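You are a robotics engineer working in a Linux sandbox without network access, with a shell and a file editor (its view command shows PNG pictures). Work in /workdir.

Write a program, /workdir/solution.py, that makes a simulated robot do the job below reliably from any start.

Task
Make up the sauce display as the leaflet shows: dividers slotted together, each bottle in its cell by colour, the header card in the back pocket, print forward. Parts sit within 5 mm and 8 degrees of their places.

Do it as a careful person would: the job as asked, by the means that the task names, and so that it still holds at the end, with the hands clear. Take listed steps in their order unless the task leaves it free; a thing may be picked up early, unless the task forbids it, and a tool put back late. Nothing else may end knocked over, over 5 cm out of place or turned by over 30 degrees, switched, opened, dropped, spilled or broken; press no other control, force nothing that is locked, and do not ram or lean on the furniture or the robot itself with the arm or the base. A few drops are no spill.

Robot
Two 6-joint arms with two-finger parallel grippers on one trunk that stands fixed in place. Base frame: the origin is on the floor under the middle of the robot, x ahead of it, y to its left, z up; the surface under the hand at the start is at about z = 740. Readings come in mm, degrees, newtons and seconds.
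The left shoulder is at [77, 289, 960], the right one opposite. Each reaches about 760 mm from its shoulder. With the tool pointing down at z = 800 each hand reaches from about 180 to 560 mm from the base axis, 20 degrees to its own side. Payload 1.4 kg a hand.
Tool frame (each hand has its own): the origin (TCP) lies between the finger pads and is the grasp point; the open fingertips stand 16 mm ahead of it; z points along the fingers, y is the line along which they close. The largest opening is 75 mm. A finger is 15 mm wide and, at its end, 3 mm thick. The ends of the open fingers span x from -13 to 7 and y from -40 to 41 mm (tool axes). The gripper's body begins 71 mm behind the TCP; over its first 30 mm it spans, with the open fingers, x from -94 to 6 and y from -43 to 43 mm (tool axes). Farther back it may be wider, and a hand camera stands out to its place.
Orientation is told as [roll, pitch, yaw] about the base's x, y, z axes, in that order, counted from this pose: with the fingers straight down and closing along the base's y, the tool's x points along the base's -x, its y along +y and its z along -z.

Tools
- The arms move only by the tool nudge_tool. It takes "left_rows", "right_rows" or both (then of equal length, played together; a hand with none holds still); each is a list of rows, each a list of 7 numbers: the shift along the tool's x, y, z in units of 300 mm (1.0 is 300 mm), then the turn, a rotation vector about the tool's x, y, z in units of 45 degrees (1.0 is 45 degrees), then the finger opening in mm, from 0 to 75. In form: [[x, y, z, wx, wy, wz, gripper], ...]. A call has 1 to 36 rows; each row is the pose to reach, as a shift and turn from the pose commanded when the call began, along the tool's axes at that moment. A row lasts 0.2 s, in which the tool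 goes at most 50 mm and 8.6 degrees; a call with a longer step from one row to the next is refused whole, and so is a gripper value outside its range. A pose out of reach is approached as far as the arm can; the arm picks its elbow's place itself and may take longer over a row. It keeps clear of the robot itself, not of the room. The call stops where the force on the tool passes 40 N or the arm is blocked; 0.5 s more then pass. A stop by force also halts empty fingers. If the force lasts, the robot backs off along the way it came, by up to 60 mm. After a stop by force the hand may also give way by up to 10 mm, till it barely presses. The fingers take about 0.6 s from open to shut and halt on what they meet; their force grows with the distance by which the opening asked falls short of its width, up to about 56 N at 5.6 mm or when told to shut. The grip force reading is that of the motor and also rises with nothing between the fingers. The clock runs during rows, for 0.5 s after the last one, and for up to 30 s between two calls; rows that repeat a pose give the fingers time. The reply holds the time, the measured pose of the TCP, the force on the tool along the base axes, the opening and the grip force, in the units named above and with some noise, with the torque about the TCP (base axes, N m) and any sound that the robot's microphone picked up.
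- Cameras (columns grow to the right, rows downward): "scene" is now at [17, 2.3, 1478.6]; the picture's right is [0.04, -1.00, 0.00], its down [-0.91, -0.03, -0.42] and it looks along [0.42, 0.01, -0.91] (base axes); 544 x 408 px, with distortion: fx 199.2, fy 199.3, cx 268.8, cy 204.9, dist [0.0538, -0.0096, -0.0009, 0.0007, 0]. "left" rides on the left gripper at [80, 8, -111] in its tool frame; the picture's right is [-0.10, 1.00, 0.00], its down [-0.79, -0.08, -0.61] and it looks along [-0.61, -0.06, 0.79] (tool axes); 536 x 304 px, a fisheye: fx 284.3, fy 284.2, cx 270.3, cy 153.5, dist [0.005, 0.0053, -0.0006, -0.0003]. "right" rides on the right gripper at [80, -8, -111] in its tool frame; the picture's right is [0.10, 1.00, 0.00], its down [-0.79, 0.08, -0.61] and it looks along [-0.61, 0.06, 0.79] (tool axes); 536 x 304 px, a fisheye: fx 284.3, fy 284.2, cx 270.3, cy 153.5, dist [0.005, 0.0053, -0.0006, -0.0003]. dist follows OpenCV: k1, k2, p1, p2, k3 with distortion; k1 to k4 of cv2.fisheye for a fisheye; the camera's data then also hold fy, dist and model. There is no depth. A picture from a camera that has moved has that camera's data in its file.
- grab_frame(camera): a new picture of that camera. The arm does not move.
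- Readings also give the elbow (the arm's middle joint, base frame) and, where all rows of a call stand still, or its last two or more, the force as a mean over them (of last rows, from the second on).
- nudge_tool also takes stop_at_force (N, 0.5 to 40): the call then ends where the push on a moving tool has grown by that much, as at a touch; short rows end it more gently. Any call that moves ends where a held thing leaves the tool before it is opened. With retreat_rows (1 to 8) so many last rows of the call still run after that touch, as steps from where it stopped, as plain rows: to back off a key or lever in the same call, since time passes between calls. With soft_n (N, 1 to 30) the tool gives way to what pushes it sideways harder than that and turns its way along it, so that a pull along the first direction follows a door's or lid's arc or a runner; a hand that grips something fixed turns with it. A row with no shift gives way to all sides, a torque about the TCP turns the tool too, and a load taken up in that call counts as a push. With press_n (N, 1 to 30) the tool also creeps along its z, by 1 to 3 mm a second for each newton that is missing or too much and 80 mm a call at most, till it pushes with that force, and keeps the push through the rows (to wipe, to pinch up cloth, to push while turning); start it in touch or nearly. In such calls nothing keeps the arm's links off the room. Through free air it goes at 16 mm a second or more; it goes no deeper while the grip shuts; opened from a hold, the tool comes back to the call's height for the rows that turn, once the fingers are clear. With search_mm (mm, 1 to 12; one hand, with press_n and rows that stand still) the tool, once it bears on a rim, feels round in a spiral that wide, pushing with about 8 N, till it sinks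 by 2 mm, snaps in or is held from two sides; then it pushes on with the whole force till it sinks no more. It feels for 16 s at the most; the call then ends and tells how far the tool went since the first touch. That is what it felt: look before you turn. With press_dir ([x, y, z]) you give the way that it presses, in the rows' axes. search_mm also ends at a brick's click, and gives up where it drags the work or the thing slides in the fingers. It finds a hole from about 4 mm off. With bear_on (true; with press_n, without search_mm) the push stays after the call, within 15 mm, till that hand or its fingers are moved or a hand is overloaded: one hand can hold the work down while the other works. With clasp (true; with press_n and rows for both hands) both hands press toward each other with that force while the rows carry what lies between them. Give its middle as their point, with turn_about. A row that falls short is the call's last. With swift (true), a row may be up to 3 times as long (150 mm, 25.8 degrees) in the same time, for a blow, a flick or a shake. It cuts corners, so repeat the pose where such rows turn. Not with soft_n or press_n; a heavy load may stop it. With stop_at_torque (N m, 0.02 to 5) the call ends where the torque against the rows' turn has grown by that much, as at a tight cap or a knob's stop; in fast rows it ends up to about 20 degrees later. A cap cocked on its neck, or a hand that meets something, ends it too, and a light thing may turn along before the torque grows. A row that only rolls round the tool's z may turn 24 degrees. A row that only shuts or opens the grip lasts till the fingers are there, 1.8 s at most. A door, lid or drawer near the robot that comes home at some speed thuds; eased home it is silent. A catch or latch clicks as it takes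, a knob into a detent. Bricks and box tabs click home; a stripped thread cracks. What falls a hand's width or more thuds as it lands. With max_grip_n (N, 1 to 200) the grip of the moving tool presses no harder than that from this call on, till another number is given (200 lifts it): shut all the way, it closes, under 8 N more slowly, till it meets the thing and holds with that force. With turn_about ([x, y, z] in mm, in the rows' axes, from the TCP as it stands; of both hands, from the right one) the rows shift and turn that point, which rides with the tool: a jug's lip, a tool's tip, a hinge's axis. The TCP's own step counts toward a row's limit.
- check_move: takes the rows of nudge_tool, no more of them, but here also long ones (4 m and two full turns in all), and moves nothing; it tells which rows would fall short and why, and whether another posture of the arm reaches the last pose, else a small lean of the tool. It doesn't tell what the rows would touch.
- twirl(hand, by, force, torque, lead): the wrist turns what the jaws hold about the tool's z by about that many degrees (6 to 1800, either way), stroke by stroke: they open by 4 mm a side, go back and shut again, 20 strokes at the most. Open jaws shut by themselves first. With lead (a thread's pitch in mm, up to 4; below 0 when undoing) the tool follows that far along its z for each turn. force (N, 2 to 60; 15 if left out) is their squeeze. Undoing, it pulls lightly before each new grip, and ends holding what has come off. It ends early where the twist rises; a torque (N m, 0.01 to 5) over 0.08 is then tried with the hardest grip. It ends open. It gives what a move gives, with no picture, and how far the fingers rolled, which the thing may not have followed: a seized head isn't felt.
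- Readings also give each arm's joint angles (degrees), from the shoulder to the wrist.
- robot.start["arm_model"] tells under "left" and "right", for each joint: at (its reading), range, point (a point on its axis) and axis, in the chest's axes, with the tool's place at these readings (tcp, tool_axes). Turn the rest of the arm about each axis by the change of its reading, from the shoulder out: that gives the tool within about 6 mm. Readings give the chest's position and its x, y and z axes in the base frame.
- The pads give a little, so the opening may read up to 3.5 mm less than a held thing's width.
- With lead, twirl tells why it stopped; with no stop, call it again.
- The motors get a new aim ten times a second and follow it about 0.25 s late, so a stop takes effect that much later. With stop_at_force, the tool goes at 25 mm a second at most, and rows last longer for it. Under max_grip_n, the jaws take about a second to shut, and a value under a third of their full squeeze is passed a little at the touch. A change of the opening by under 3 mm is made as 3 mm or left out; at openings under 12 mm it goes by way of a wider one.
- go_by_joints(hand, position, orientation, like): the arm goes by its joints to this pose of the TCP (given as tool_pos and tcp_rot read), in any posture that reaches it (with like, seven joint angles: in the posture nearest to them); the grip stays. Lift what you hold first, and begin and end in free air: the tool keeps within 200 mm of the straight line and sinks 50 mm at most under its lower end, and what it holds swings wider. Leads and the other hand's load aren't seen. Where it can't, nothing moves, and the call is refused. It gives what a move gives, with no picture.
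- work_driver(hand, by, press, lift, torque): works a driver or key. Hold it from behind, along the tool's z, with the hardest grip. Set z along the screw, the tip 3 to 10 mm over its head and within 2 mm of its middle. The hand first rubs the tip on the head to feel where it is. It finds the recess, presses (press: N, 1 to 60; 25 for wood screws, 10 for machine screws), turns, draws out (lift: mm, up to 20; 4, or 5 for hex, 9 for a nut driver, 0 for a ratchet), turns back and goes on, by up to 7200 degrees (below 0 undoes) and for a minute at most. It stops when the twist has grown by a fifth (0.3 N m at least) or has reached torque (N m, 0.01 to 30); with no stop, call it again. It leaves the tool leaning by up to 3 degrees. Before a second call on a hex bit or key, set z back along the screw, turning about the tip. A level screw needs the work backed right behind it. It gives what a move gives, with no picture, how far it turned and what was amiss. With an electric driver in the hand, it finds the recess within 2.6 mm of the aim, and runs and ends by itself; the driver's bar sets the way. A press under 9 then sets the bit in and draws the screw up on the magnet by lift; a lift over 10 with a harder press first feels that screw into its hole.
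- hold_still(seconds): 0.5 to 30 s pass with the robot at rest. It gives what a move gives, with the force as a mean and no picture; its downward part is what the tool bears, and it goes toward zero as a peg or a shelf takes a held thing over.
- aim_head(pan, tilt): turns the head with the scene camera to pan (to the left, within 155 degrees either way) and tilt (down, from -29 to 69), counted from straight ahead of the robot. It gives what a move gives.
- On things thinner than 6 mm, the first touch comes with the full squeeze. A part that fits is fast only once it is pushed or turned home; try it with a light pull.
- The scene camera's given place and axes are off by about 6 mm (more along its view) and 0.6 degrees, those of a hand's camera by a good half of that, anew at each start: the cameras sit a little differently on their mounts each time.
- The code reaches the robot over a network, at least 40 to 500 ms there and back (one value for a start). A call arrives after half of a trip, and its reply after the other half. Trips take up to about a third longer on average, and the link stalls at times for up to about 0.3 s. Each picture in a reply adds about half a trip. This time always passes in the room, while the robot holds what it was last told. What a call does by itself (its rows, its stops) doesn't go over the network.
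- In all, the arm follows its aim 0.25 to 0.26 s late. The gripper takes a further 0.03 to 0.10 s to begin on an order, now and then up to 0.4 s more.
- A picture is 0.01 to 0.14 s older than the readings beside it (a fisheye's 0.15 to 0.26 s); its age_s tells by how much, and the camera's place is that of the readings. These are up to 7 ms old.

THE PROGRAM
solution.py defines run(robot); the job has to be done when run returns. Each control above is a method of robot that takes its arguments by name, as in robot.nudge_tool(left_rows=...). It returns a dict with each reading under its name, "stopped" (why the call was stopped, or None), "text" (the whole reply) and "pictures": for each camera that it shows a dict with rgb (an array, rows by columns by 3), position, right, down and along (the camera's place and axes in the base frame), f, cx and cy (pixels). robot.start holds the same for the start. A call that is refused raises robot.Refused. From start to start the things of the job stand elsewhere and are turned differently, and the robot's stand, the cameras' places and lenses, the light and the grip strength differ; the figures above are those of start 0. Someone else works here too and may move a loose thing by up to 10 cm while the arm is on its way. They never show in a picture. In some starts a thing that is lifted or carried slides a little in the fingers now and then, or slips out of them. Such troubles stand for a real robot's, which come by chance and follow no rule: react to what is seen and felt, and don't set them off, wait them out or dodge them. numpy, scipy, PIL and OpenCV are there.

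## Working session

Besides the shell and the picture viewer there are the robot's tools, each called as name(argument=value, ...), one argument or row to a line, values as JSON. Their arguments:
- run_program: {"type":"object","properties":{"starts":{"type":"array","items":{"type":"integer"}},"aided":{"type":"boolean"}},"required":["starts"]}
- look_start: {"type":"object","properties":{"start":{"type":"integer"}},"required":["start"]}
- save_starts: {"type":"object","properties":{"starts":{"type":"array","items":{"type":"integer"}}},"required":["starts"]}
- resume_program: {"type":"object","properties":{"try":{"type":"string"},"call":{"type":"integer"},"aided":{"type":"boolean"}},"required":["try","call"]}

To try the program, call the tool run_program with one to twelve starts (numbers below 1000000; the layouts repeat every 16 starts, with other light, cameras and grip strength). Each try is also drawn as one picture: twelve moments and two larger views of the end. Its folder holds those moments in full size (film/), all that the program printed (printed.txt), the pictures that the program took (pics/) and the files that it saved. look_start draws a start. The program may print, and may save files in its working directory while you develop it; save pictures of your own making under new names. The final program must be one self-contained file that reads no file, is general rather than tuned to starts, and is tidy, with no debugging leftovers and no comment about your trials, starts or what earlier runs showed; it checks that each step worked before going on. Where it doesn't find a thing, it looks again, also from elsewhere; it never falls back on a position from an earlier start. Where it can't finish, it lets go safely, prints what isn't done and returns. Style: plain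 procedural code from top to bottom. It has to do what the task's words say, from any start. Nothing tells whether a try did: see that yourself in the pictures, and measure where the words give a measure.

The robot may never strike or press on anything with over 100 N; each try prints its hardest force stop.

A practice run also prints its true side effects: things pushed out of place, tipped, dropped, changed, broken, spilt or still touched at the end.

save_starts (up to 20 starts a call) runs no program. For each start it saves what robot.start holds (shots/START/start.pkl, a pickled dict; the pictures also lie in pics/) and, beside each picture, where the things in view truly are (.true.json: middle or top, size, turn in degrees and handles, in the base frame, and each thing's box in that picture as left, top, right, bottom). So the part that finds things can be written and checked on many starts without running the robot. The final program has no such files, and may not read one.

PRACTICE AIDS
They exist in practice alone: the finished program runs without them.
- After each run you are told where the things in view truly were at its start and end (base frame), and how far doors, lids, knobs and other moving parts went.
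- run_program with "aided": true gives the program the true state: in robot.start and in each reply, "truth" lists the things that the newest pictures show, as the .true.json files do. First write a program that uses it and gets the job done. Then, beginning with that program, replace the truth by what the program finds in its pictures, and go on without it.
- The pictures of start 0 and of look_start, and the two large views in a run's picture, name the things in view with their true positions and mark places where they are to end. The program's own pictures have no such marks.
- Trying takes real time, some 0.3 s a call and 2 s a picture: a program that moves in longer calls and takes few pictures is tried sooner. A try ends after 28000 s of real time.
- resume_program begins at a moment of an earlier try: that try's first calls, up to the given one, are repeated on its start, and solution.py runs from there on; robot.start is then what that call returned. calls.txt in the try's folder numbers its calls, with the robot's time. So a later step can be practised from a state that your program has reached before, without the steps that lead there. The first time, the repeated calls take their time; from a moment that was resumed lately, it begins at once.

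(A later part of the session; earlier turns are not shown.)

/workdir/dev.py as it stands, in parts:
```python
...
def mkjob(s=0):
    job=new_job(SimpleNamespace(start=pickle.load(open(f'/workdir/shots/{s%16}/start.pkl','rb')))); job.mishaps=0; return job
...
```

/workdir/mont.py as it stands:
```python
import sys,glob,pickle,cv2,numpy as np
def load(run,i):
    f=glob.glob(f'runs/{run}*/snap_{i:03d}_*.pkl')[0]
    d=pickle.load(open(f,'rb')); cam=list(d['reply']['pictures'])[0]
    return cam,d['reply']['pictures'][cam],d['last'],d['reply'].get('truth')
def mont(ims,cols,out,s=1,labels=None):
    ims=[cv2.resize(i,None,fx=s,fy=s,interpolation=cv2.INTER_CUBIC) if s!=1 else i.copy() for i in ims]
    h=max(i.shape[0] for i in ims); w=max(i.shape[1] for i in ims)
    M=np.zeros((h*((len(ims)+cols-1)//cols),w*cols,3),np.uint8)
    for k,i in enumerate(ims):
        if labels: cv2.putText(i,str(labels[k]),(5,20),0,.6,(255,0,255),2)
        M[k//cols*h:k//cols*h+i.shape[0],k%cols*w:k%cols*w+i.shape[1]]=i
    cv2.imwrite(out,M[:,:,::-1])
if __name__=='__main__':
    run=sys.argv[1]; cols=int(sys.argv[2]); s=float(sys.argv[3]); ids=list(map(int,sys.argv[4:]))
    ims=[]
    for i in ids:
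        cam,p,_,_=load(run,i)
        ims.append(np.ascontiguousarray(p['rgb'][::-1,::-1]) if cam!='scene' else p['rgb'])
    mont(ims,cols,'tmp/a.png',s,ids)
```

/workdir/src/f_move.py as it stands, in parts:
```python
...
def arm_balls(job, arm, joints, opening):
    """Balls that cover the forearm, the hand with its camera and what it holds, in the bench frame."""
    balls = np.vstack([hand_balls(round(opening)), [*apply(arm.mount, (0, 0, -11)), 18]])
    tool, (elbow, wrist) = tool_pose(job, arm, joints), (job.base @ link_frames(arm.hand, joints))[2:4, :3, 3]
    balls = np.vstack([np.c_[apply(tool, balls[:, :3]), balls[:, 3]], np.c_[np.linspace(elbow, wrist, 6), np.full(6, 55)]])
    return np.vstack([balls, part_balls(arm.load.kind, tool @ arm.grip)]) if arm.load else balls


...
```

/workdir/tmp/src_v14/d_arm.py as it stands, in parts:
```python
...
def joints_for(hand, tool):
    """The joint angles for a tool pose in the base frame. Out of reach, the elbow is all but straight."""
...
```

```bash
cd /workdir; cat src/g_station.py src/h_plan.py
```

```text
# ---------------------------------------------------------------- getting to know the station

def head_pictures(job):
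    """The head camera's picture as it stands, then with the head turned this way and that."""
    yield grab(job, "scene")
    for pan, tilt in ((0, 55), (25, 50), (-25, 50)):
        take_readings(job, job.robot.aim_head(pan=pan, tilt=tilt))
        yield grab(job, "scene")


def find_station(job):
    for picture in head_pictures(job):
        job.base = search_station(job, picture)
        camera = place_scene_camera(job, picture)
        if camera is not None:
            tray = given_camera(picture) @ inv(camera)
            job.base = inv(shift(*tray[:2, 3], BENCH_Z) @ turn("z", np.degrees(np.arctan2(tray[1, 0], tray[0, 0]))))
            return
    raise Trouble("the tray is not to be seen")


def free_arms(job):
    return [arm for arm in job.arms.values() if not arm.load]


def survey(job):
    """Parks the arms and finds the bottles that are still to go in."""
    for arm in job.arms.values():
        travel(job, arm, parked(arm))
    job.parts = [part for part in job.parts if not is_bottle(part) or part.settled and in_tray(part.pose)]
    left = {colour: 2 * LEAFLET_ROW.count(colour) - sum(part.kind == colour for part in job.parts) for colour in LEAFLET_ROW}
    best = []
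    for picture in head_pictures(job):
        camera = place_scene_camera(job, picture)
        if camera is not None:
            best = max(best, find_bottles(job, picture, camera, left), key=len)
            if len(best) == sum(left.values()):
                break
    job.parts += best


def viewpoint(arm, target, azimuth, distance, height, aside, tilt):
    """The tool pose whose camera has the target beside the fingers, seen along the azimuth."""
    side = SIDE[arm.hand]
    tool = pointing(-side * (azimuth - aside), tilt)
    eye = apply(shift(*target[:2]) @ turn("z", -side * azimuth), (-distance, 0, height))
    return shift(*(eye - (tool @ arm.mount)[:3, 3])) @ tool


def calibrate(job, arm):
    """Shows the hand's camera its fingers and the station, from several sides."""
    cover, sure = spread([2.2, 2.2, 4.2, 0.3, 0.3, 0.3], arm.mount), 0
    for opening, stance in ((75, (25, 240, 340, 0, 25)), (30, (50, 260, 290, 30, 35)), (55, (70, 250, 260, 0, 45)),
                            (75, (20, 230, 270, 25, 15)), (40, (35, 300, 220, 0, 60))):
        pose = viewpoint(arm, (0, 40 * SIDE[arm.hand]), *stance)
        if strain(job, arm, [pose], 75, obstacles(job, arm)) < 2:
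            arm.opening = opening
            travel(job, arm, joints_at(job, arm, pose))
            picture = grab(job, arm.hand)
            cover = fit_mount(arm, picture, cover)
            sure += place_hand(job, arm, picture).sure
    travel(job, arm, parked(arm))
    if sure < 2 or cover[1, 1] > 1.5:
        raise Trouble(f"the {arm.hand} hand's camera does not make out its fingers and the tray")


def in_view(job, arm, tool, opening, part, hiding):
    """The share of a part's outline that the arm's camera would see from this tool pose."""
    camera, points = tool @ arm.mount, edge_points(solids_of([part]))[::6]
    hiding = hiding + STATION + placed(gripper(opening), tool)
    return (in_picture(arm.lens, project(arm.lens, camera, points)) & in_sight(hiding, camera, points)).mean()


def viewpoints(job, arm, part, around, hiding):
    """The postures from which the arm's camera sees the part, the best first."""
    options = []
    for azimuth, distance, aside, height in product((20, 35, 50, 65, 80), (210, 250, 300, 360), (-35, 35), (90, 170)):
        pose = viewpoint(arm, part.pose[:3, 3], azimuth, distance, height + 0.6 * distance, aside, 30)
        cost = strain(job, arm, [pose], 75, around) + abs(azimuth - 60) / 60 + distance / 200 + height / 300
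        if cost < np.inf:
            options.append((cost - 3 * in_view(job, arm, pose, 75, part, hiding), joints_at(job, arm, pose)))
    return [joints for _, joints in sorted(options, key=lambda option: option[0])]


def look_round(job, part, pose, cover):
    """Looks for the part near a pose from several places, with whichever hand is free. True if it is there."""
    for arm in sorted(free_arms(job), key=lambda arm: -SIDE[arm.hand] * pose[1, 3]):
        arm.opening = 75
        for joints in viewpoints(job, arm, new_part(part.kind, pose), obstacles(job, arm), solids_of(all_but(job, part)))[:7:6]:
            travel(job, arm, joints)
            if locate(job, [look(job, arm)], part, [(pose, cover)]):
                return True
        travel(job, arm, parked(arm))
    return False


# ---------------------------------------------------------------- choosing how to take a part

# For each kind of part: its width in the fingers, their opening before and after, the turns that leave it
# the same, the grip (N) and the height to lift it with, how far it may slide in the fingers, the arm's lag that
# tells that it bears on something, the height over its seat at which it enters the tray, its course on the way
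# in (height, shift to the back, swing), and the holds on it, each with a measure of how little it is liked.
# A divider passes the tray's rim swung a little aside, which makes it shorter than the tray. The header card
# goes down in front of the pocket's tall back wall and then leans on it.
FIRM_GRIP = 30
BOARD = dict(width=3.0, opening=30, let_go=18, turns=(0, 180), skews=(0,), grip=FIRM_GRIP, lift=32, slide=12, yields=7.0)
HANDLING = {
    "long divider": SimpleNamespace(**BOARD, entry=RIM - FLOOR, course=((12, 0, 0), (42, -18, 10)), holds=[
        (shift(0, PITCH * k, 59) @ pointing(90, tilt), (k + 2) / 3 + abs(tilt - 25) / 100)
        for k, least in ((-2, 15), (-1, 25)) for tilt in range(least, 46, 5)]),
    "short divider": SimpleNamespace(**BOARD, entry=DIVIDER_H, course=((26, 0, 0), (43, 0, -15)), holds=[
        (shift(0, -30, 59) @ pointing(90, tilt), abs(tilt - 28) / 100) for tilt in range(10, 53, 6)]),
    "header card": SimpleNamespace(
        width=3.0, opening=50, let_go=24, turns=(0,), skews=range(0, 25, 4), grip=10, lift=80, slide=np.inf, yields=12.0,
        entry=POCKET_RIM - FLOOR, course=((38, 0, 0), (46, 2, 0), (53, 2, 0), (58, -2.5, 0)), holds=[
            (shift(0, -s * 80, CARD_H - 28) @ pointing(90 * s, tilt), tilt / 300)
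            for s in (-1, 1) for tilt in (45, 55, 65, 72, 77, 81, 85, 89)])}
HANDLING.update(dict.fromkeys(LEAFLET_ROW, SimpleNamespace(
    width=24.7, opening=62, let_go=40, turns=range(-90, 91, 15), skews=(0,), grip=FIRM_GRIP, lift=25, slide=7, yields=2.0,
    entry=DIVIDER_H, course=((0, 0, 0),), holds=[
        (shift(z=105) @ pointing(0, tilt), abs(tilt - 25) / 100) for tilt in (15, 25, 32, 39, 46, 53)])))
STAND_OFF, HOVER = 60, 26


def entry_height(kind, seat):
    """The height over a seat, in the tray or outside it, under which a part may meet something."""
    return HANDLING[kind].entry if in_tray(seat) else HANDLING[kind].lift - 12


def over(arm, kind, seat, rise):
    """Where a part should be on its way in, at a height over its seat."""
    rises, backs, swings = np.transpose(HANDLING[kind].course) * in_tray(seat)
    return displaced(seat, np.r_[np.interp(rise, rises, backs), 0, rise, 0, 0, np.interp(rise, rises, swings) * SIDE[arm.hand]])


def hovering(arm, kind, seat):
    return over(arm, kind, seat, entry_height(kind, seat) + HOVER)


def grasp_pose(part, hold, angle, skew):
    """The tool at its hold on the part, which is turned by an angle that leaves it the same.
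    A skew swings the fingers round, to reach farther."""
    grasp = part.pose @ turn("z", angle) @ hold
    return motion(np.r_[0, 0, 0, 0, 0, -skew * np.sign(grasp[1, 2])], apply(grasp, (0, 0, -10))) @ grasp


def best_seat(job, arm, kind, seat, hold, around):
    """The least strain of setting a part in, and its seat turned to suit."""
    options = []
    for angle in HANDLING[kind].turns:
        turned = seat @ turn("z", angle)
        poses = [turned, shift(z=45) @ turned, hovering(arm, kind, turned)]
        options.append((strain(job, arm, [pose @ hold for pose in poses], HANDLING[kind].let_go, around), turned))
    return min(options, key=lambda option: option[0])


def ways_to_take(job, arm, part, hold, around):
    """The plans for taking the part by this hold. After a mishap chance has a say, so that another is tried."""
    way, plans = HANDLING[part.kind], []
    for angle, skew in product(way.turns, way.skews):
        grasp = grasp_pose(part, hold, angle, skew)
        cost = strain(job, arm, [grasp, shift(z=way.lift + 5) @ grasp, grasp @ shift(z=-STAND_OFF)], way.opening, around)
        cost += skew / 20 + job.dice.uniform(0, 0.3 * job.mishaps)
        plans.append(SimpleNamespace(cost=cost, arm=arm, part=part, hold=hold, angle=angle, skew=skew))
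    return plans


def choose(job, parts, seat):
    """The part, arm and hold that get one of these like parts to the seat with the least strain."""
    plans = [SimpleNamespace(cost=np.inf)]
    for arm, (hold, dislike) in product(free_arms(job), HANDLING[parts[0].kind].holds):
        placing, turned = best_seat(job, arm, parts[0].kind, seat, hold, obstacles(job, arm))
        for part in parts if placing < np.inf else []:
            side = SIDE[arm.hand]
            crossing = 2 * (part.pose[1, 3] * seat[1, 3] < -100) + (part.pose[1, 3] * side < -50) + (seat[1, 3] * side < -10) / 4
            for plan in ways_to_take(job, arm, part, hold, obstacles(job, arm, part)):
                plan.cost, plan.seat = plan.cost + placing + dislike + crossing, turned
                plans.append(plan)
    return min(plans, key=lambda plan: plan.cost)


def second_hand(job, plan):
    """The other hand's plan for the header card's far end. Held askew by one hand, the card binds in its deep stand."""
    arm = job.arms[OTHER[plan.arm.hand]]
    holds = [hold for hold, _ in HANDLING[plan.part.kind].holds if hold[1, 3] != plan.hold[1, 3]]
    aid = min((p for hold in holds for p in ways_to_take(job, arm, plan.part, hold, obstacles(job, arm, plan.part))), key=lambda p: p.cost)
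    if aid.cost == np.inf:
        raise Trouble("the second hand does not reach the card")
    return aid


def clearing_plan(job, parts, seat, cost):
    """The plan that sets aside the bottle which is most in the way, or None if that gains little."""
    gains = [(choose(SimpleNamespace(**{**vars(job), "parts": all_but(job, other)}), parts, seat).cost, other)
             for other in all_but(job, *parts) if is_bottle(other) and not other.done]
    for rest, other in sorted(gains, key=lambda gain: gain[0]):
        if rest < cost - 1:
            spots = np.array([(x, y * np.sign(other.pose[1, 3])) for x in range(-160, 41, 20) for y in range(200, 421, 20)])
            room = cdist(spots, edge_points(STATION + solids_of(job.parts))[:, :2]).min(1)
            plan = choose(job, [other], shift(*spots[room.argmax()]))
            if plan.cost < np.inf:
                return plan
    return None


def watch(job, helper, plan):
    """Brings the free hand to where its camera sees the part go in, clear of the working arm."""
    around, kind = obstacles(job, helper), plan.part.kind
    hover = hovering(plan.arm, kind, plan.seat)
    work = [grasp_pose(plan.part, plan.hold, plan.angle, plan.skew), plan.seat @ plan.hold, hover @ plan.hold]
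    midway = shift(*(plan.seat - plan.part.pose)[:3, 3] / 2) @ plan.part.pose
    spots = [shift(z=rise) @ pose for pose in (plan.part.pose, midway, plan.seat) for rise in (0, 60, 120)]
    around.balls = np.vstack([arm_balls(job, plan.arm, joints_at(job, plan.arm, pose), 75) for pose in work]
                             + [part_balls(kind, pose) for pose in spots]) + (0, 0, 0, 22)
    hiding = solids_of(all_but(job, plan.part)) + placed(gripper(HANDLING[kind].width), hover @ plan.hold)
    for joints in viewpoints(job, helper, new_part(kind, shift(z=-10) @ hover), around, hiding)[:1]:
        helper.opening = 75
        travel(job, helper, joints)
```

```bash
cd /workdir; cat src/i_job.py src/z_dev.py; cat build.py tr.sh ed.py
```

```text
# ---------------------------------------------------------------- taking a part and setting it in

# Where to aim, across and along the part, from one try at setting it in to the next.
NUDGES = [(0, 0), (0, 0), (1.2, 1.8), (-1.2, -1.8), (-1.2, 1.8), (1.2, -1.8), (0, 3), (0, -3)]


def both_views(job, arm):
    return [look(job, arm), look(job, job.arms[OTHER[arm.hand]])]


def waiting_doubt(part):
    """How far off a part may be that waits on the bench or in its stand."""
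    return spread([12, 12, 0.7, 0.3, 0.3, 0.01] if is_bottle(part) else [0.7, 4, 0.7, 0.3, 0.7, 0.3], part.pose)


def sight_load(job, arm, views):
    """Measures how the part sits in the fingers, where it may have slid down. Gives by how much it has."""
    part, tool = arm.load, tool_pose(job, arm)
    carry = lever(pivot_of(part) - tool[:3, 3])
    guesses = [(part.pose, [1.5, 0.7, 1.5, 0.5, 1.5, 0.5]), (part.pose, [5, 0.7, 5, 0.5, 5, 0.5])]
    guesses += [(shift(z=-slid) @ tool @ arm.first_grip, [4, 1, 4, 3, 4, 3]) for slid in (0, 7, 14, 21)]
    locate(job, views, part, [(pose, carry @ (spread(sigmas, tool) + tool_doubt(job, arm)) @ carry.T) for pose, sigmas in guesses])
    arm.grip = inv(tool) @ part.pose
    return inv(arm.grip)[2, 3] - inv(arm.first_grip)[2, 3]


def close_in(job, plan):
    """Brings the open fingers round the part, looking at it on the way."""
    arm, part = plan.arm, plan.part
    arm.opening = HANDLING[part.kind].opening
    travel(job, arm, joints_at(job, arm, grasp_pose(part, plan.hold, plan.angle, plan.skew) @ shift(z=-STAND_OFF)))
    for back in (34, 14, 6, 0):
        if back > 10:
            guess = [(part.pose, waiting_doubt(part))]
            if not any(locate(job, [look(job, a)], part, guess) for a in (arm, job.arms[OTHER[arm.hand]])) and not part.confirmed:
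                raise Trouble("the part is not where it was")
        ease(job, arm, grasp_pose(part, plan.hold, plan.angle, plan.skew) @ shift(z=-back))


def hand_over(job, plan, aid):
    """Both hands bring the card near the tray, where the first can turn square to it. Then the second lets go."""
    near = new_part(plan.part.kind, shift(16, 0, 84) @ plan.seat)
    glide(job, [step_to(job, plan.arm, near.pose @ plan.hold), step_to(job, aid.arm, grasp_pose(near, aid.hold, 0, aid.skew))], 12)
    set_fingers(job, plan.arm, 0, max_grip_n=FIRM_GRIP)
    set_fingers(job, aid.arm, HANDLING[near.kind].opening)
    ease(job, aid.arm, tool_pose(job, aid.arm) @ shift(z=-75))
    watch(job, aid.arm, plan)


def take(job, plan):
    """Grips the part, lifts it clear, and checks that it is held well."""
    arm, part, way = plan.arm, plan.part, HANDLING[plan.part.kind]
    plans = [plan, second_hand(job, plan)] if part.kind == "header card" else [plan]
    arms = [each.arm for each in plans]
    for each in plans:
        close_in(job, each)
    for each in plans:
        set_fingers(job, each.arm, 0, max_grip_n=way.grip)
        if not way.width - 2 < each.arm.gap < way.width + 5 + each.skew:
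            raise Trouble("the fingers missed the part")
    part.origin, gripped = part.pose @ turn("z", plan.angle), tool_pose(job, arm)
    rise_by(job, way.lift, *arms)
    if max(a.aim[2, 3] - a.reading[2, 3] for a in arms) > 28:
        rise_by(job, gripped[2, 3] - tool_pose(job, arm)[2, 3] - 5, *arms)
        raise Trouble("the part binds where it stands")
    off = difference(np.eye(4), inv(gripped) @ part.origin @ plan.hold)
    arm.grip = arm.first_grip = displaced(np.eye(4), off * (1, 0, 1, 0, 1, 0)) @ inv(plan.hold)
    arm.load, part.pose, part.settled, part.confirmed = part, tool_pose(job, arm) @ arm.grip, False, False
    if len(plans) > 1:
        hand_over(job, *plans)
    if sight_load(job, arm, both_views(job, arm)) > way.slide:
        raise Trouble("the part has slid in the fingers")
    short = part.origin[2, 3] + way.lift - edge_points(solids_of([part]))[:, 2].min()
    if short > 8 and not is_bottle(part):
        rise_by(job, short, arm)


def show_load(job, arm, seat):
    """Holds the part in front of the tray, where the other hand's camera sees it past its shut fingers."""
    helper, around, options = job.arms[OTHER[arm.hand]], obstacles(job, arm), []
    for x, y, z in product((-112, -135), range(-80, 81, 20), (28, 42, 56)):
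        part = new_part(arm.load.kind, shift(x, y - seat[1, 3], z) @ seat)
        tool = part.pose @ inv(arm.grip)
        seen = in_view(job, helper, tool_pose(job, helper), helper.gap, part, placed(gripper(arm.gap), tool))
        options.append((strain(job, arm, [tool], arm.gap, around) - 4 * seen, tool))
    cost, tool = min(options, key=lambda option: option[0])
    if cost < np.inf:
        travel(job, arm, joints_at(job, arm, tool))
        sight_load(job, arm, both_views(job, arm))


def cell_offset(job, seat, views):
    """Measures the dividers round a cell, which have some play, and gives the way from the seat to the cell's middle."""
    dividers = [part for part in job.parts if part.done and not is_bottle(part)]
    for part in dividers:
        if part.kind == "long divider":
            locate(job, views, part, [(part.seat, spread([0.8, 0.8, 0.1, 0.1, 0.8, 0.4], part.seat))])
        elif abs(part.seat[1, 3] - seat[1, 3]) < PITCH:
            swings = (difference(part.seat, part.pose)[5], 0, 7, -7, 14, -14)
            locate(job, views, part, [(part.seat @ turn("z", a), spread([0.8, 0.7, 0.1, 0.3, 0.8, 3], part.seat)) for a in swings])
    ways = np.vstack([np.eye(3)[:2], -np.eye(3)[:2]])
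    return cast(STATION + solids_of(dividers), np.array([*seat[:2, 3], RIM - 2]), ways)[0] @ ways / 2


def lower(job, arm, seat, nudge=(0, 0)):
    """Lowers the part in small steps until it is down or bears on something; True if it is in its seat.
    Each step steers it back to its course, until the tray guides it."""
    part, entry = arm.load, entry_height(arm.load.kind, seat)
    guided, looks = min(entry, RIM - FLOOR) - 2, [np.inf, entry + 14]
    goal, offset, stuck = tool_pose(job, arm), np.zeros(3), False
    for _ in range(40):
        if looks and part.pose[2, 3] - seat[2, 3] < looks[0]:
            views = both_views(job, arm)
            sight_load(job, arm, views)
            offset = seat[:3, :2] @ nudge + (cell_offset(job, seat, views) if is_bottle(part) and in_tray(seat) else 0)
            looks.pop(0)
        rise, start = part.pose[2, 3] - seat[2, 3], tool_pose(job, arm)
        if rise < 0.8 or stuck and arm.reading[2, 3] - arm.aim[2, 3] > HANDLING[part.kind].yields + 5 * (3 < rise < guided - 20):
            break
        aside = norm((over(arm, part.kind, seat, rise) - part.pose)[:2, 3] + offset[:2])
        drop = 2 if entry + 1 < rise < entry + 9 and aside > 1.2 else 5.5 if rise > 36 or rise < 9 else 9
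        if rise < guided or stuck and rise < entry + 1:
            start = shift(z=start[2, 3] - goal[2, 3]) @ goal
        goal = shift(*offset * np.interp(rise, (guided - 30, guided - 6), (0, 1))) @ over(arm, part.kind, seat, rise - drop) @ inv(arm.grip)
        glide(job, [(arm, difference(reading_for(job, arm, start), reading_for(job, arm, goal)))], 8)
        stuck = part.pose[2, 3] - seat[2, 3] > rise - drop / 2
    if (4 if is_bottle(part) else -9) < part.pose[2, 3] - seat[2, 3] < guided - 20:
        sight_load(job, arm, both_views(job, arm))
    return part.pose[2, 3] - seat[2, 3] <= 4


def set_in(job, arm, seat):
    part, hover = arm.load, hovering(arm, arm.load.kind, seat)
    for nudge in NUDGES:
        if not free_arms(job) and not is_bottle(part):
            show_load(job, arm, seat)
        travel(job, arm, joints_at(job, arm, hover @ inv(arm.grip)))
        if lower(job, arm, seat, nudge):
            return
        rise_by(job, hover[2, 3] + 10 - part.pose[2, 3], arm)
    raise Trouble("the part does not go in")


def let_go(job, arm):
    part, arm.load = arm.load, None
    part.settled = True
    set_fingers(job, arm, HANDLING[part.kind].let_go)
    rise_by(job, 40, arm)


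def seated_doubt(seat):
    return spread([2, 2, 1, 1.5, 1.5, 1], seat)


def is_seated(part, seat):
    middle = shift(z=HEIGHTS[part.kind] / 2)
    off = difference(seat @ middle, part.pose @ middle)
    return norm(off[:2]) < (9 if is_bottle(part) else 4.5) and off[2] < 4 and norm(off[3:5]) < 7


def carry_out(job, plan):
    """The long divider can't stand alone, so its hand stays until a short one crosses it."""
    arm, helper, part = plan.arm, job.arms[OTHER[plan.arm.hand]], plan.part
    job.plan = plan
    if not helper.load:
        watch(job, helper, plan)
    take(job, plan)
    set_in(job, arm, plan.seat)
    if part.kind != "long divider":
        let_go(job, arm)
    if helper.load and part.kind == "short divider":
        let_go(job, helper)
    if not locate(job, both_views(job, arm), part, [(part.pose, seated_doubt(plan.seat))]):
        look_round(job, part, part.pose, seated_doubt(plan.seat))
    if not is_seated(part, plan.seat):
        raise Trouble("the part does not stand in its place")


def put(job, kind, seat):
    """Sets a part of this kind in its seat, after setting aside bottles that are in the way."""
    for _ in range(4):
        if len(free_arms(job)) == 2:
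            survey(job)
        parts = [part for part in job.parts if part.kind == kind and part.settled and not part.done]
        if not parts:
            raise Trouble("no such part is to be seen")
        parts = [part for part in parts if in_tray(part.pose)] or parts
        plan = choose(job, parts, seat)
        clearing = plan.cost > 3.2 and clearing_plan(job, parts, seat, plan.cost)
        if not clearing:
            break
        carry_out(job, clearing)
    if clearing or plan.cost == np.inf:
        raise Trouble("the part is not within reach")
    carry_out(job, plan)


# ---------------------------------------------------------------- after a mishap

def put_back(job, arm):
    origin = arm.load.origin
    if norm((arm.load.pose - origin)[:2, 3]) > 15 or not lower(job, arm, origin):
        set_in(job, arm, origin)
    let_go(job, arm)


def free_hands(job):
    """Puts a part that is still held back where it came from, and lifts the empty hands clear."""
    for arm in job.arms.values():
        if arm.load and arm.gap < HANDLING[arm.load.kind].width / 3:
            arm.load = None
        if arm.load and not arm.load.done:
            put_back(job, arm)
        elif not arm.load and tool_pose(job, arm)[2, 3] < 200:
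            set_fingers(job, arm, max(arm.opening, min(arm.gap + 15, 62)))
            rise_by(job, 30, arm)


def take_stock(job):
    """Finds out where the part that was last handled has got to. True if it has dropped into its seat."""
    part, seat = job.plan.part, job.plan.seat
    if not part.settled and norm((part.pose - seat)[:2, 3]) < 30 and look_round(job, part, seat, seated_doubt(seat)):
        part.settled = True
        return in_tray(seat) and is_seated(part, seat)
    if not is_bottle(part) and not part.done:
        part.pose = part.pose if part.settled else part.origin
        part.settled = part.confirmed = look_round(job, part, part.pose, waiting_doubt(part))
    return False


# ---------------------------------------------------------------- the job

def leaflet_steps():
    """What goes where, in the leaflet's order."""
    steps = [("long divider", 0, 0)] + [("short divider", 0, SLOTS[i]) for i in (0, 3, 1, 2)]
    steps += [(LEAFLET_ROW[i], x, (2 - i) * PITCH) for x in (PITCH / 2, -PITCH / 2) for i in (2, 1, 3, 0, 4)]
    return steps + [("header card", POCKET_X, 0)]


def seat_of(job, kind, x, y):
    """The place of a part in the tray. The slots go with the long divider, counted from the end that isn't held."""
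    long = job.parts[0]
    if kind == "short divider":
        return shift(x, y * job.lead + long.pose[1, 3], FLOOR) @ turn("z", 90)
    return shift(x, y + long.pose[1, 3] * (kind in LEAFLET_ROW), FLOOR)


def do_step(job, kind, x, y):
    job.plan = None
    for job.mishaps in range(6):
        try:
            if job.mishaps:
                free_hands(job)
            if not (job.plan and take_stock(job)):
                put(job, kind, seat_of(job, kind, x, y))
            job.plan.part.done, job.plan.part.seat = True, job.plan.seat
            if kind == "long divider":
                job.lead = SIDE[job.plan.arm.hand]
            return
        except Trouble as trouble:
            print(f"{kind}: {trouble}")
    raise Trouble("too many mishaps")


def new_job(robot):
    parts = [new_part("long divider", LONG_STAND), new_part("header card", CARD_STAND)]
    parts += [new_part("short divider", pose) for pose in SHORT_STANDS]
    arms = {hand: new_arm(hand, robot.start["pictures"][hand]) for hand in SIDE}
    return SimpleNamespace(robot=robot, base=np.eye(4), arms=arms, parts=parts, dice=np.random.default_rng(0))


def set_up(job):
    take_readings(job, job.robot.start)
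    for arm in job.arms.values():
        arm.aim = arm.reading
        follow(job, arm, [arm.joints, joints_for(arm.hand, shift(z=max(0, 1010 - arm.reading[2, 3])) @ arm.reading), parked(arm)])
    find_station(job)
    survey(job)
    for arm in job.arms.values():
        calibrate(job, arm)


def withdraw(job):
    """Sets down whatever a hand still holds, and parks the arms."""
    for arm in sorted(job.arms.values(), key=lambda arm: bool(arm.load and arm.load.done)):
        try:
            if arm.load and not arm.load.done:
                put_back(job, arm)
        except Trouble:
            lower(job, arm, shift(z=-arm.load.pose[2, 3]) @ arm.load.pose)
        if arm.load:
            let_go(job, arm)
        travel(job, arm, parked(arm))


def run(robot):
    job, steps = new_job(robot), leaflet_steps()
    try:
        set_up(job)
        while steps:
            do_step(job, *steps[0])
            steps.pop(0)
    except Trouble as trouble:
        print(f"Stopped: {trouble}. Not in the tray: {', '.join(kind for kind, _, _ in steps)}")
    try:
        withdraw(job)
    except Trouble as trouble:
        print(f"The hands are not clear: {trouble}")


# ================= development only =================
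import pickle as _pk, time as _tm, os as _os, sys as _sys, traceback as _tb
np.set_printoptions(precision=1, suppress=True, linewidth=200)
_D = SimpleNamespace(log=[], n=0, truth=[], org=None, out=None, job=None, k=0, t0=_tm.time())
def _say(*a):
    print(f"[{_D.n}]", *a, file=_D.out, flush=True)
class _Bot:
    def __init__(s, robot):
        s.r = robot; s.start = robot.start; s.Refused = robot.Refused; s.note(robot.start)
    def note(s, r):
        if r.get("truth"): _D.truth = r["truth"]
        for t in _D.truth:
            if t["name"] == "display tray" and _D.org is None: _D.tray = t
    def __getattr__(s, name):
        def call(**k):
            _D.n += 1
            r = getattr(s.r, name)(**k); s.note(r)
            _D.log.append((_D.n, name, k, {a: ({c: {d: e for d, e in p.items() if d != "rgb"} for c, p in b.items()} if a == "pictures" else b) for a, b in r.items()}))
            if name == "nudge_tool":
                h = "left" if "left_rows" in k else "right"
                extra = r["text"][:300] if r["stopped"] or "out of reach" in r["text"] else ""
                snd = [v for a, v in r.items() if "sound" in a or "hear" in a]
                _D.last = (h, r, extra, snd)
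            return r
        return call
def _true(part):
    best = None
    for t in _D.truth:
        if t["name"].startswith(part.kind) and _D.org is not None:
            d = pivot_of(part) - (np.array(t["centre"]) - _D.org)
            if best is None or norm(d) < norm(best[0]): best = (d, t["tilt"], t["yaw"])
    return "" if best is None else f"est-true {best[0]} tilt {best[1]} yaw {best[2]}"
def _wrap(name, after=None, before=None):
    f = globals()[name]
    def g(*a, **k):
        if before: before(*a, **k)
        r = f(*a, **k)
        if after: after(r, *a, **k)
        return r
    globals()[name] = g
def _fit(r, *a, **k): _D.fit = r
def _play(r, job, moves, **k):
  for arm, aims in moves:
    h, rep, extra, snd = _D.last; h = arm.hand
    _say(f"   {h[0].upper()} n{len(aims)} at {tool_pose(job, arm)[:3, 3]} lag {difference(arm.reading, arm.aim)} F{np.array(rep[h + '_wrist_force'])} gap {arm.gap} t{rep['clock']}", extra, *snd,
         *([f"foot {arm.load.pose[:3, 3]}"] if arm.load else []))
def _put(job, *a, **k):
    _D.job = job; _D.k += 1
    state = dict(vars(job)); state.pop("robot")
    for arm in job.arms.values(): arm.lens = dict(arm.lens, rgb=arm.lens["rgb"][..., :0])
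    _pk.dump((state, _D.org, _D.n, _D.k), open(f"ck_{_D.k:02d}.pkl", "wb"))
    _say(f"===== ck {_D.k} {a[0]} real {_tm.time() - _D.t0:.0f}s")
def _station(r, job):
    for t in _D.truth:
        if t["name"] == "long divider": _D.org = np.array([t["centre"][0] + 130, t["centre"][1], 740.])
    _say("station", inv(job.base)[:3, 3], _D.org)
def _keep(job, view, part, *a, **k):
    _D.snaps.append((_D.n, {c: d for c, d in view.picture.items() if c != "rgb"}, int(view.picture["rgb"].sum()), view.camera, part.kind, part.pose.copy(),
                     [(p.kind, p.pose.copy()) for p in all_but(job, part)], [(h.gap, tool_pose(job, h), h is view.arm) for h in job.arms.values()], a, _D.truth))
_D.snaps = []; _D.np = 0
_wrap("fit_part", before=_keep)
_wrap("fit", _fit); _wrap("play", _play); _wrap("do_step", before=_put); _wrap("find_station", _station)
_wrap("place_hand", lambda r, job, arm, p: _say(f"  look {arm.hand} n{_D.fit.count} sh{_D.fit.share:.2f} step {_D.fit.step}"))
_D.fits = []
_wrap("fit_part", lambda r, job, view, part, *a, **k: _D.fits.append(f"{view.arm.hand[0].upper() if view.arm else 'S'}{r.count}/{r.share:.2f}"))
def _loc(r, job, views, part, guesses):
    _say(f"  {'cell' if part.done else 'part'} {part.kind} {'' if r else 'NO'} {' '.join(_D.fits)} foot {part.pose[:3, 3]} up {np.degrees(part.pose[:2, 2])} yaw {np.degrees(np.arctan2(part.pose[1, 1], part.pose[0, 1])):.0f}", _true(part)); _D.fits.clear()
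_wrap("locate", _loc)
_wrap("cell_offset", lambda r, *a: _say("  offset", r))
_wrap("survey", lambda r, job: _say("survey", *[f"{p.kind[0]}{p.pose[:2, 3].round()}" for p in job.parts if is_bottle(p) and not p.done]))
_wrap("carry_out", before=lambda job, p: _say(f"plan {p.part.kind} {p.arm.hand} cost {p.cost:.2f} hold {p.hold[:3, 3]} tilt {np.degrees(np.arccos(-p.hold[2, 2])):.0f} angle {p.angle} skew {p.skew} part {p.part.pose[:3, 3]} seat {p.seat[:3, 3]}"))
_wrap("calibrate", lambda r, job, arm: _say("mount", difference(new_arm(arm.hand, 0).mount, arm.mount)))
_wrap("second_hand", lambda p, *a: _say(f"aid cost {p.cost:.2f} tilt {np.degrees(np.arccos(-p.hold[2, 2])):.0f} skew {p.skew}"))
for _n in ("watch", "take", "hand_over", "set_in", "lower", "let_go", "look_round", "put_back", "show_load", "withdraw"):
    _wrap(_n, before=lambda *a, _n=_n, **k: _say("--", _n))
def _photos(job):
    if not _D.truth: return
    for c in ("scene", "left", "right"): grab(job, c)
    _say("TRUTH", " ".join(f"{t['name'][0]}{(np.array(t['centre']) - _D.org).astype(int).tolist()}{'t%d' % t['tilt'] if t['tilt'] > 1 else ''}{'y%d' % t['yaw'] if t['name'] in SHAPES or t['tilt'] > 20 else ''}".replace(" ", "") for t in _D.truth if "bottle" in t["name"] or t["name"] in SHAPES))
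_wrap("free_hands", before=_photos); _wrap("withdraw", lambda r, job: _photos(job))
_init = Trouble.__init__
def _trouble(s, *a):
    _init(s, *a); _say("TROUBLE", *a)
Trouble.__init__ = _trouble
_run, _steps = run, leaflet_steps
def run(robot):
    global set_up, new_job, leaflet_steps
    _D.out = open("trace.txt", "w")
    bot = _Bot(robot)
    if _RESUME:
        state, _D.org, _D.n, _D.k = _pk.loads(_RESUME); _D.k -= 1
        job = SimpleNamespace(robot=bot, **state)
        if not hasattr(job, "dice"):
            job.dice = np.random.default_rng(0); _D.n -= 2
            for arm in job.arms.values(): arm.lens = grab(job, arm.hand)
            for p in job.parts: p.confirmed = False; p.seat = p.pose
        new_job, set_up, leaflet_steps = (lambda robot: job), (lambda job: 0), (lambda n=sum(p.done for p in job.parts): _steps()[n:])
    if _ONLY: leaflet_steps = lambda: eval(_ONLY, dict(S=_steps()))
    try:
        _run(bot)
    except Exception:
        _say(_tb.format_exc()); print(_tb.format_exc()[-150:])
    finally:
        _pk.dump((_D.snaps, _D.org), open("snaps.pkl", "wb"))
        _say(f"end real {_tm.time() - _D.t0:.0f}s")
        _pk.dump((_D.log, {a: b for a, b in robot.start.items() if a != "pictures"}), open("log.pkl", "wb"))
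# python3 build.py [final | dev [RUN CK]]
import os,sys,glob,pickle
src=''.join(open(f).read() for f in sorted(glob.glob('/workdir/src/[a-y]_*.py'))).rstrip()+'\n'
if sys.argv[1]=='dev':
    blob=b''
    if len(sys.argv)>2:
        d=glob.glob(f'/workdir/runs/{sys.argv[2]}*')[0]; blob=open(f'{d}/ck_{int(sys.argv[3]):02d}.pkl','rb').read(); print('resume',d,'call',pickle.loads(blob)[2])
    src+=f'\n_RESUME = {blob!r}\n_ONLY = {os.environ.get("ONLY","")!r}\n'+open('/workdir/src/z_dev.py').read()
open('/workdir/solution.py','w').write(src); compile(src,'solution.py','exec')
#!/bin/bash
# tr.sh RUN FROM TO : compact trace between call numbers;  tr.sh RUN : plans and troubles
d=$(ls -d runs/$1* | head -1)
if [ -z "$2" ]; then grep 'TROUBLE\|=====' $d/trace.txt | sed -E 's/ real.*//; s/===== //' | cut -c1-90 | tr '\n' ';'; echo; exit; fi
awk -v a=$2 -v b=$3 '{n=substr($1,2)+0} n>=a && n<=b' $d/trace.txt | grep -v '  look \|survey' | sed -E 's/ +/ /g; s/\[ /[/g; s/ t[0-9.]+ / /; s/ F\[[^]]*\]//; s/ at \[[^]]*\](.*foot)/\1/; s/(lag \[[^ ]+ [^ ]+ [^ ]+) [^]]*\]/\1]/; s/(short|long) divider|header card//; s/est-true/e/' | cut -c1-${W:-190}
def sub(f,a,b,n=1):
    f='/workdir/src/'+[x for x in __import__('os').listdir('/workdir/src') if x.startswith(f)][0]
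    s=open(f).read(); assert s.count(a)>=1,(f,a); open(f,'w').write(s.replace(a,b) if n==0 else s.replace(a,b,n))
def func(f,name,new):
    import re
    f='/workdir/src/'+[x for x in __import__('os').listdir('/workdir/src') if x.startswith(f)][0]
    s=open(f).read(); m=re.search(r'^def '+name+r'\(.*?(?=^\S|\Z)',s[s.index('def '+name+'('):].replace('def '+name+'(','def '+name+'(',1),re.S|re.M)
    i=s.index('\ndef '+name+'(')+1; m=re.search(r'\n\n\n(?=\S)|\n*\Z',s[i:]); j=i+m.start()
    open(f,'w').write(s[:i]+new.strip('\n')+s[j:] if new.strip() else s[:i]+s[j+3:])
```

```bash
cd /workdir; cat t34.py; cat t19.py; cat dev.py; ls runs | tail -30
```

```text
from dev import *
def rd(r,hand):
    roll,pitch,yaw=r[hand+'_tcp_rot']; return shift(*r[hand + "_tool_pos"]) @ turn("z", yaw) @ turn("y", pitch) @ turn("x", roll) @ DOWN
def skel(h,T):
    F=link_frames(h,joints_for(h,T)); L=lambda a,b:np.linspace(a,b,30)
    return dict(fore=L(F[2,:3,3],F[3,:3,3]),wr=L(F[3,:3,3],F[4,:3,3]),body=L(F[4,:3,3],apply(T,(-44,0,-71))),fing=L(apply(T,(-44,0,-71)),T[:3,3]),cam=apply(T,[(80,8*SIDE[h],-111)]))
def dists(r):
    a,b=skel('left',rd(r,'left')),skel('right',rd(r,'right'))
    return {(i,j):cdist(a[i],b[j]).min() for i in a for j in b}
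hit,free=[],[]
for d in sorted(glob.glob('runs/01[25]*')):
    log,_=pickle.load(open(d+'/log.pkl','rb'))
    for n,name,k,r in log:
        if name=='nudge_tool' and norm(np.subtract(r['left_tool_pos'],r['right_tool_pos']))<330:
            (hit if 'meet the other' in r['text'] else free).append((d[5:],n,dists(r),rd(r,'left'),rd(r,'right'),r['left_finger_gap'],r['right_finger_gap']))
pickle.dump((hit,free),open('tmp/meet.pkl','wb'))
last=None
for d,n,x,*_ in hit:
    t=sorted(x.items(),key=lambda kv:kv[1])[:5]; s=' '.join(f'{a}-{b}:{v:.0f}' for (a,b),v in t)
    if last is None or abs(t[0][1]-last)>1.5: print(d,n,s)
    last=t[0][1]
print(len(free))
for k in free[0][2]:
    if k[0]<=k[1]: print(k,round(min(min(x[k],x[k[::-1]]) for _,_,x,*_ in free)),end='; ')
# offline planning check with true positions and a perfect robot
from dev import *
import dev
def fake_play(job,moves,**o):
  for arm,aims in moves:
    prev=arm.aim
    for a in aims:
        d=difference(prev,a); assert norm(d[:3])<50 and norm(d[3:])<8.6,d; prev=a
        assert norm(difference(a,within_reach(arm.hand,a)))<1,joints_for(arm.hand,a)
    job.rows+=len(aims)+2.5; arm.aim=arm.reading=aims[-1]; arm.joints=joints_for(arm.hand,arm.aim); arm.gap=arm.opening if arm.opening else job.w; carry_load(job,arm)
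dev.play=fake_play; dev.locate=lambda *a:True; dev.look=lambda *a:0
def fsurvey(job):
    for a in job.arms.values(): travel(job,a,parked(a))
_co=carry_out
def fco(job,p):
    kind=p.part.kind; job.w=HANDLING[kind].width
    job.out.append(f"{'*' if p.seat[2,3]<1 else ''}{kind[0]}{p.arm.hand[0].upper()}{np.degrees(np.arccos(-p.hold[2,2])):.0f}{'s%d'%p.skew if p.skew else ''}{'y%d'%p.hold[1,3] if kind[0]=='l' else ''}:{p.cost:.1f}"); _co(job,p)
def fwatch(job,h,p):
    q=h.joints; _w(job,h,p); k=p.part.kind; hv=hovering(p.arm,k,p.seat)
    job.out[-1]+='NOWATCH' if norm(q-h.joints)<1 else 'v%d'%(10*in_view(job,h,tool_pose(job,h),75,new_part(k,hv),solids_of(all_but(job,p.part))+placed(gripper(job.w),hv@p.hold)))
_w=watch; dev.watch=fwatch
def fshow(job,arm,seat):
    _s(job,arm,seat); h=job.arms[OTHER[arm.hand]]; job.out[-1]+='show%d'%(10*in_view(job,h,tool_pose(job,h),3,arm.load,placed(gripper(3),tool_pose(job,arm))))
_s=show_load; dev.show_load=fshow
def frise(job,h,*arms): fake_play(job,[(arm,[shift(z=h*k/8)@arm.aim for k in range(1,9)]) for arm in arms])
_sh=second_hand
def fsh(job,p):
    a=_sh(job,p); job.out[-1]+=f'+{np.degrees(np.arccos(-a.hold[2,2])):.0f}s{a.skew}:{a.cost:.1f}'; return a
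dev.second_hand=fsh
dev.survey=fsurvey; dev.carry_out=fco; dev.rise_by=frise
def one(s):
    T,org=truth_of(s); job=mkjob(); job.base=shift(*-org); job.rows=0; out=[f'L{s} {org[:2]}']; t=time.time()
    job.parts+=[new_part(k,x) for k,x in true_parts(T,org) if k in LEAFLET_ROW]; job.out=out
    dev.print=lambda *a:out.append('!'+str(a[0]))
    for a in job.arms.values(): a.joints=parked(a); a.aim=a.reading=link_frames(a.hand,a.joints)[-1]; a.gap=75
    for kind,x,y in leaflet_steps():
        try: do_step(job,kind,x,y)
        except (Trouble,AssertionError) as e:
            import traceback; out.append(f'!!{kind} {e!r} {[f.name for f in traceback.extract_tb(e.__traceback__)][3:]}'); break
    else: withdraw(job)
    return ' '.join(out)+f' [{time.time()-t:.0f}s, {job.rows*.2:.0f}s]'
from multiprocessing import Pool
print('\n'.join(Pool(2).map(one,list(map(int,sys.argv[1:])) or range(16),1)))
import os; os.environ.setdefault('OMP_NUM_THREADS','1'); os.environ.setdefault('OPENBLAS_NUM_THREADS','1')
import glob,pickle,time,sys
for f in sorted(glob.glob('/workdir/src/[a-y]_*.py')): exec(compile(open(f).read(),f,'exec'))
from mont import mont,load
np.set_printoptions(precision=2,suppress=True,linewidth=170)
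def overlay(p,camera,solids,s=3,box=None,show=None,flip=True):
    im=cv2.resize(p['rgb'],None,fx=s,fy=s,interpolation=cv2.INTER_CUBIC)
    sh=solids if show is None else show
    if sh:
        X=np.vstack([x['points'] for x in sh]); T=np.vstack([x['tangents'] for x in sh])
        i,_,lk=match_edges(p,camera,solids,X,T,2,True); off,hh=best_offsets(lk,2)
        for (u,v),o,h in zip((project(p,camera,X[i])+.5)*s-.5,off,hh): cv2.circle(im,(int(round(u)),int(round(v))),1,(255,255,255) if h>.6 and abs(o)<1 else (255,0,255) if h>.6 else (0,255,255),-1)
    if box is not None: im=im[int(max(0,box[1])*s):int(box[3]*s),int(max(0,box[0])*s):int(box[2]*s)]
    return np.ascontiguousarray(im[::-1,::-1] if p['model']=='fisheye' and flip else im)
def true_parts(tr,org):
    out=[]
    for t in tr:
        if t['name'] in('display tray','leaflet') or not('bottle' in t['name'] or t['name'] in SHAPES): continue
        n=t['name']; k=n.split()[0] if 'bottle' in n else n
        c=np.array(t['centre'])-org; c[2]=t['foot_top_z'][0]-740
        if n=='header card': c[2]=6
        out.append((k,shift(*c)@turn('z',90 if n=='short divider' else 0)))
    return out
def mkjob(s=0):
    job=new_job(SimpleNamespace(start=pickle.load(open(f'/workdir/shots/{s%16}/start.pkl','rb')))); job.mishaps=0; return job
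def truth_of(s):
    import json
    T={}
    for f in glob.glob(f'/workdir/shots/{s%16}/pics/*.true.json'):
        for t in json.load(open(f))['things']: T[t['name'],tuple(t['centre'])]=t
    T=list(T.values()); x,y,_=[t for t in T if t['name']=='long divider'][0]['centre']
    return T,np.array([x+130,y,740.])
def snaps(run):
    d=glob.glob(f'/workdir/runs/{run}*')[0]; S,org=pickle.load(open(d+'/snaps.pkl','rb'))
    try: idx=pickle.load(open(d+'/idx.pkl','rb'))
    except Exception:
        idx={int(cv2.imread(f).sum()):f for f in glob.glob(d+'/pics/*.png')}; pickle.dump(idx,open(d+'/idx.pkl','wb'))
    out=[]
    for n,p,key,cam,kind,pose,rest,hands,a,truth in S:
        out.append(SimpleNamespace(n=n,p=p,file=idx[key],cam=cam,kind=kind,pose=pose,rest=rest,hands=hands,args=a,truth=truth,org=org,run=run))
    return out
def unpack(s):
    p=dict(s.p,rgb=cv2.imread(s.file)[...,::-1].copy())
    others=BENCH+STATION+solids_of([new_part(k,T) for k,T in s.rest])+[x for g,T,own in s.hands for x in placed(gripper(g,'unknown',1 if own else 4),T)]
    return p,others,new_part(s.kind,s.pose.copy())
def crop(s,part=None,size=360,half=None):
    p,others,pt=unpack(s); pt=part or pt; body=solids_of([pt]); u=project(p,s.cam,edge_points(body)); u=u[u[:,0]>-500]
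    c=(u.min(0)+u.max(0))/2; h=half or max(u.max(0)-u.min(0))/2+12; k=size/(2*h)
    im=overlay(p,s.cam,others+body,k,show=body,flip=False)
    im=cv2.getRectSubPix(im,(size,size),tuple(map(float,c*k))); im=np.ascontiguousarray(im[::-1,::-1])
    cv2.putText(im,f'{s.run}:{s.n}',(3,14),0,.5,(255,255,255),1); return im
005_start0
006_start12
006_start13
006_start2
007_start0
008_start0
009_start0
010_start0
011_start0
012_start17
012_start18
012_start22
012_start24
013_start16
013_start18
013_start22
013_start24
013_start30
014_start32
014_start34
014_start37
014_start38
014_start40
014_start46
015_start48
015_start49
015_start53
015_start54
015_start56
015_start62
```

```bash
cd /workdir; cp -r src tmp/src_v15; cat > t36.py <<'E'
from dev import *
hit,free=pickle.load(open('tmp/meet.pkl','rb'))
job=mkjob()
def gaps(L,R,gl,gr):
    a=arm_balls(job,job.arms['left'],joints_for('left',L),gl); b=arm_balls(job,job.arms['right'],joints_for('right',R),gr)
    g=cdist(a[:,:3],b[:,:3])-a[:,3:]-b[:,3]
    fa,fb=a[:,3:]>=55,b[:,3]>=55
    ba,bb=a[:,3:]>=30,b[:,3]>=30
    return g[~(fa|fb)].min(), g[(fa|fb)].min(), g[(fa|fb)&ba&bb].min()
H=np.array([gaps(*x[3:]) for x in hit]); F=np.array([gaps(*x[3:]) for x in free])
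print(len(H),H.max(0),H.min(0)); print(np.unique(H.round(-0).astype(int)//3*3,axis=0))
print(np.percentile(F,[0,1,5,20],axis=0))
E
python3 t36.py
```

```text
18 [118.06  49.27  67.39] [86.08 40.76 43.53]
[[ 84  39  51]
 [ 84  42  42]
 [ 87  39  51]
 [ 87  48  48]
 [ 93  45  66]
 [ 96  48  48]
 [ 96  48  66]
 [117  45  66]]
[[ 35.54  30.38  30.38]
 [ 44.66  52.7   66.66]
 [ 57.93  78.8   93.61]
 [ 81.61 115.98 141.44]]
```

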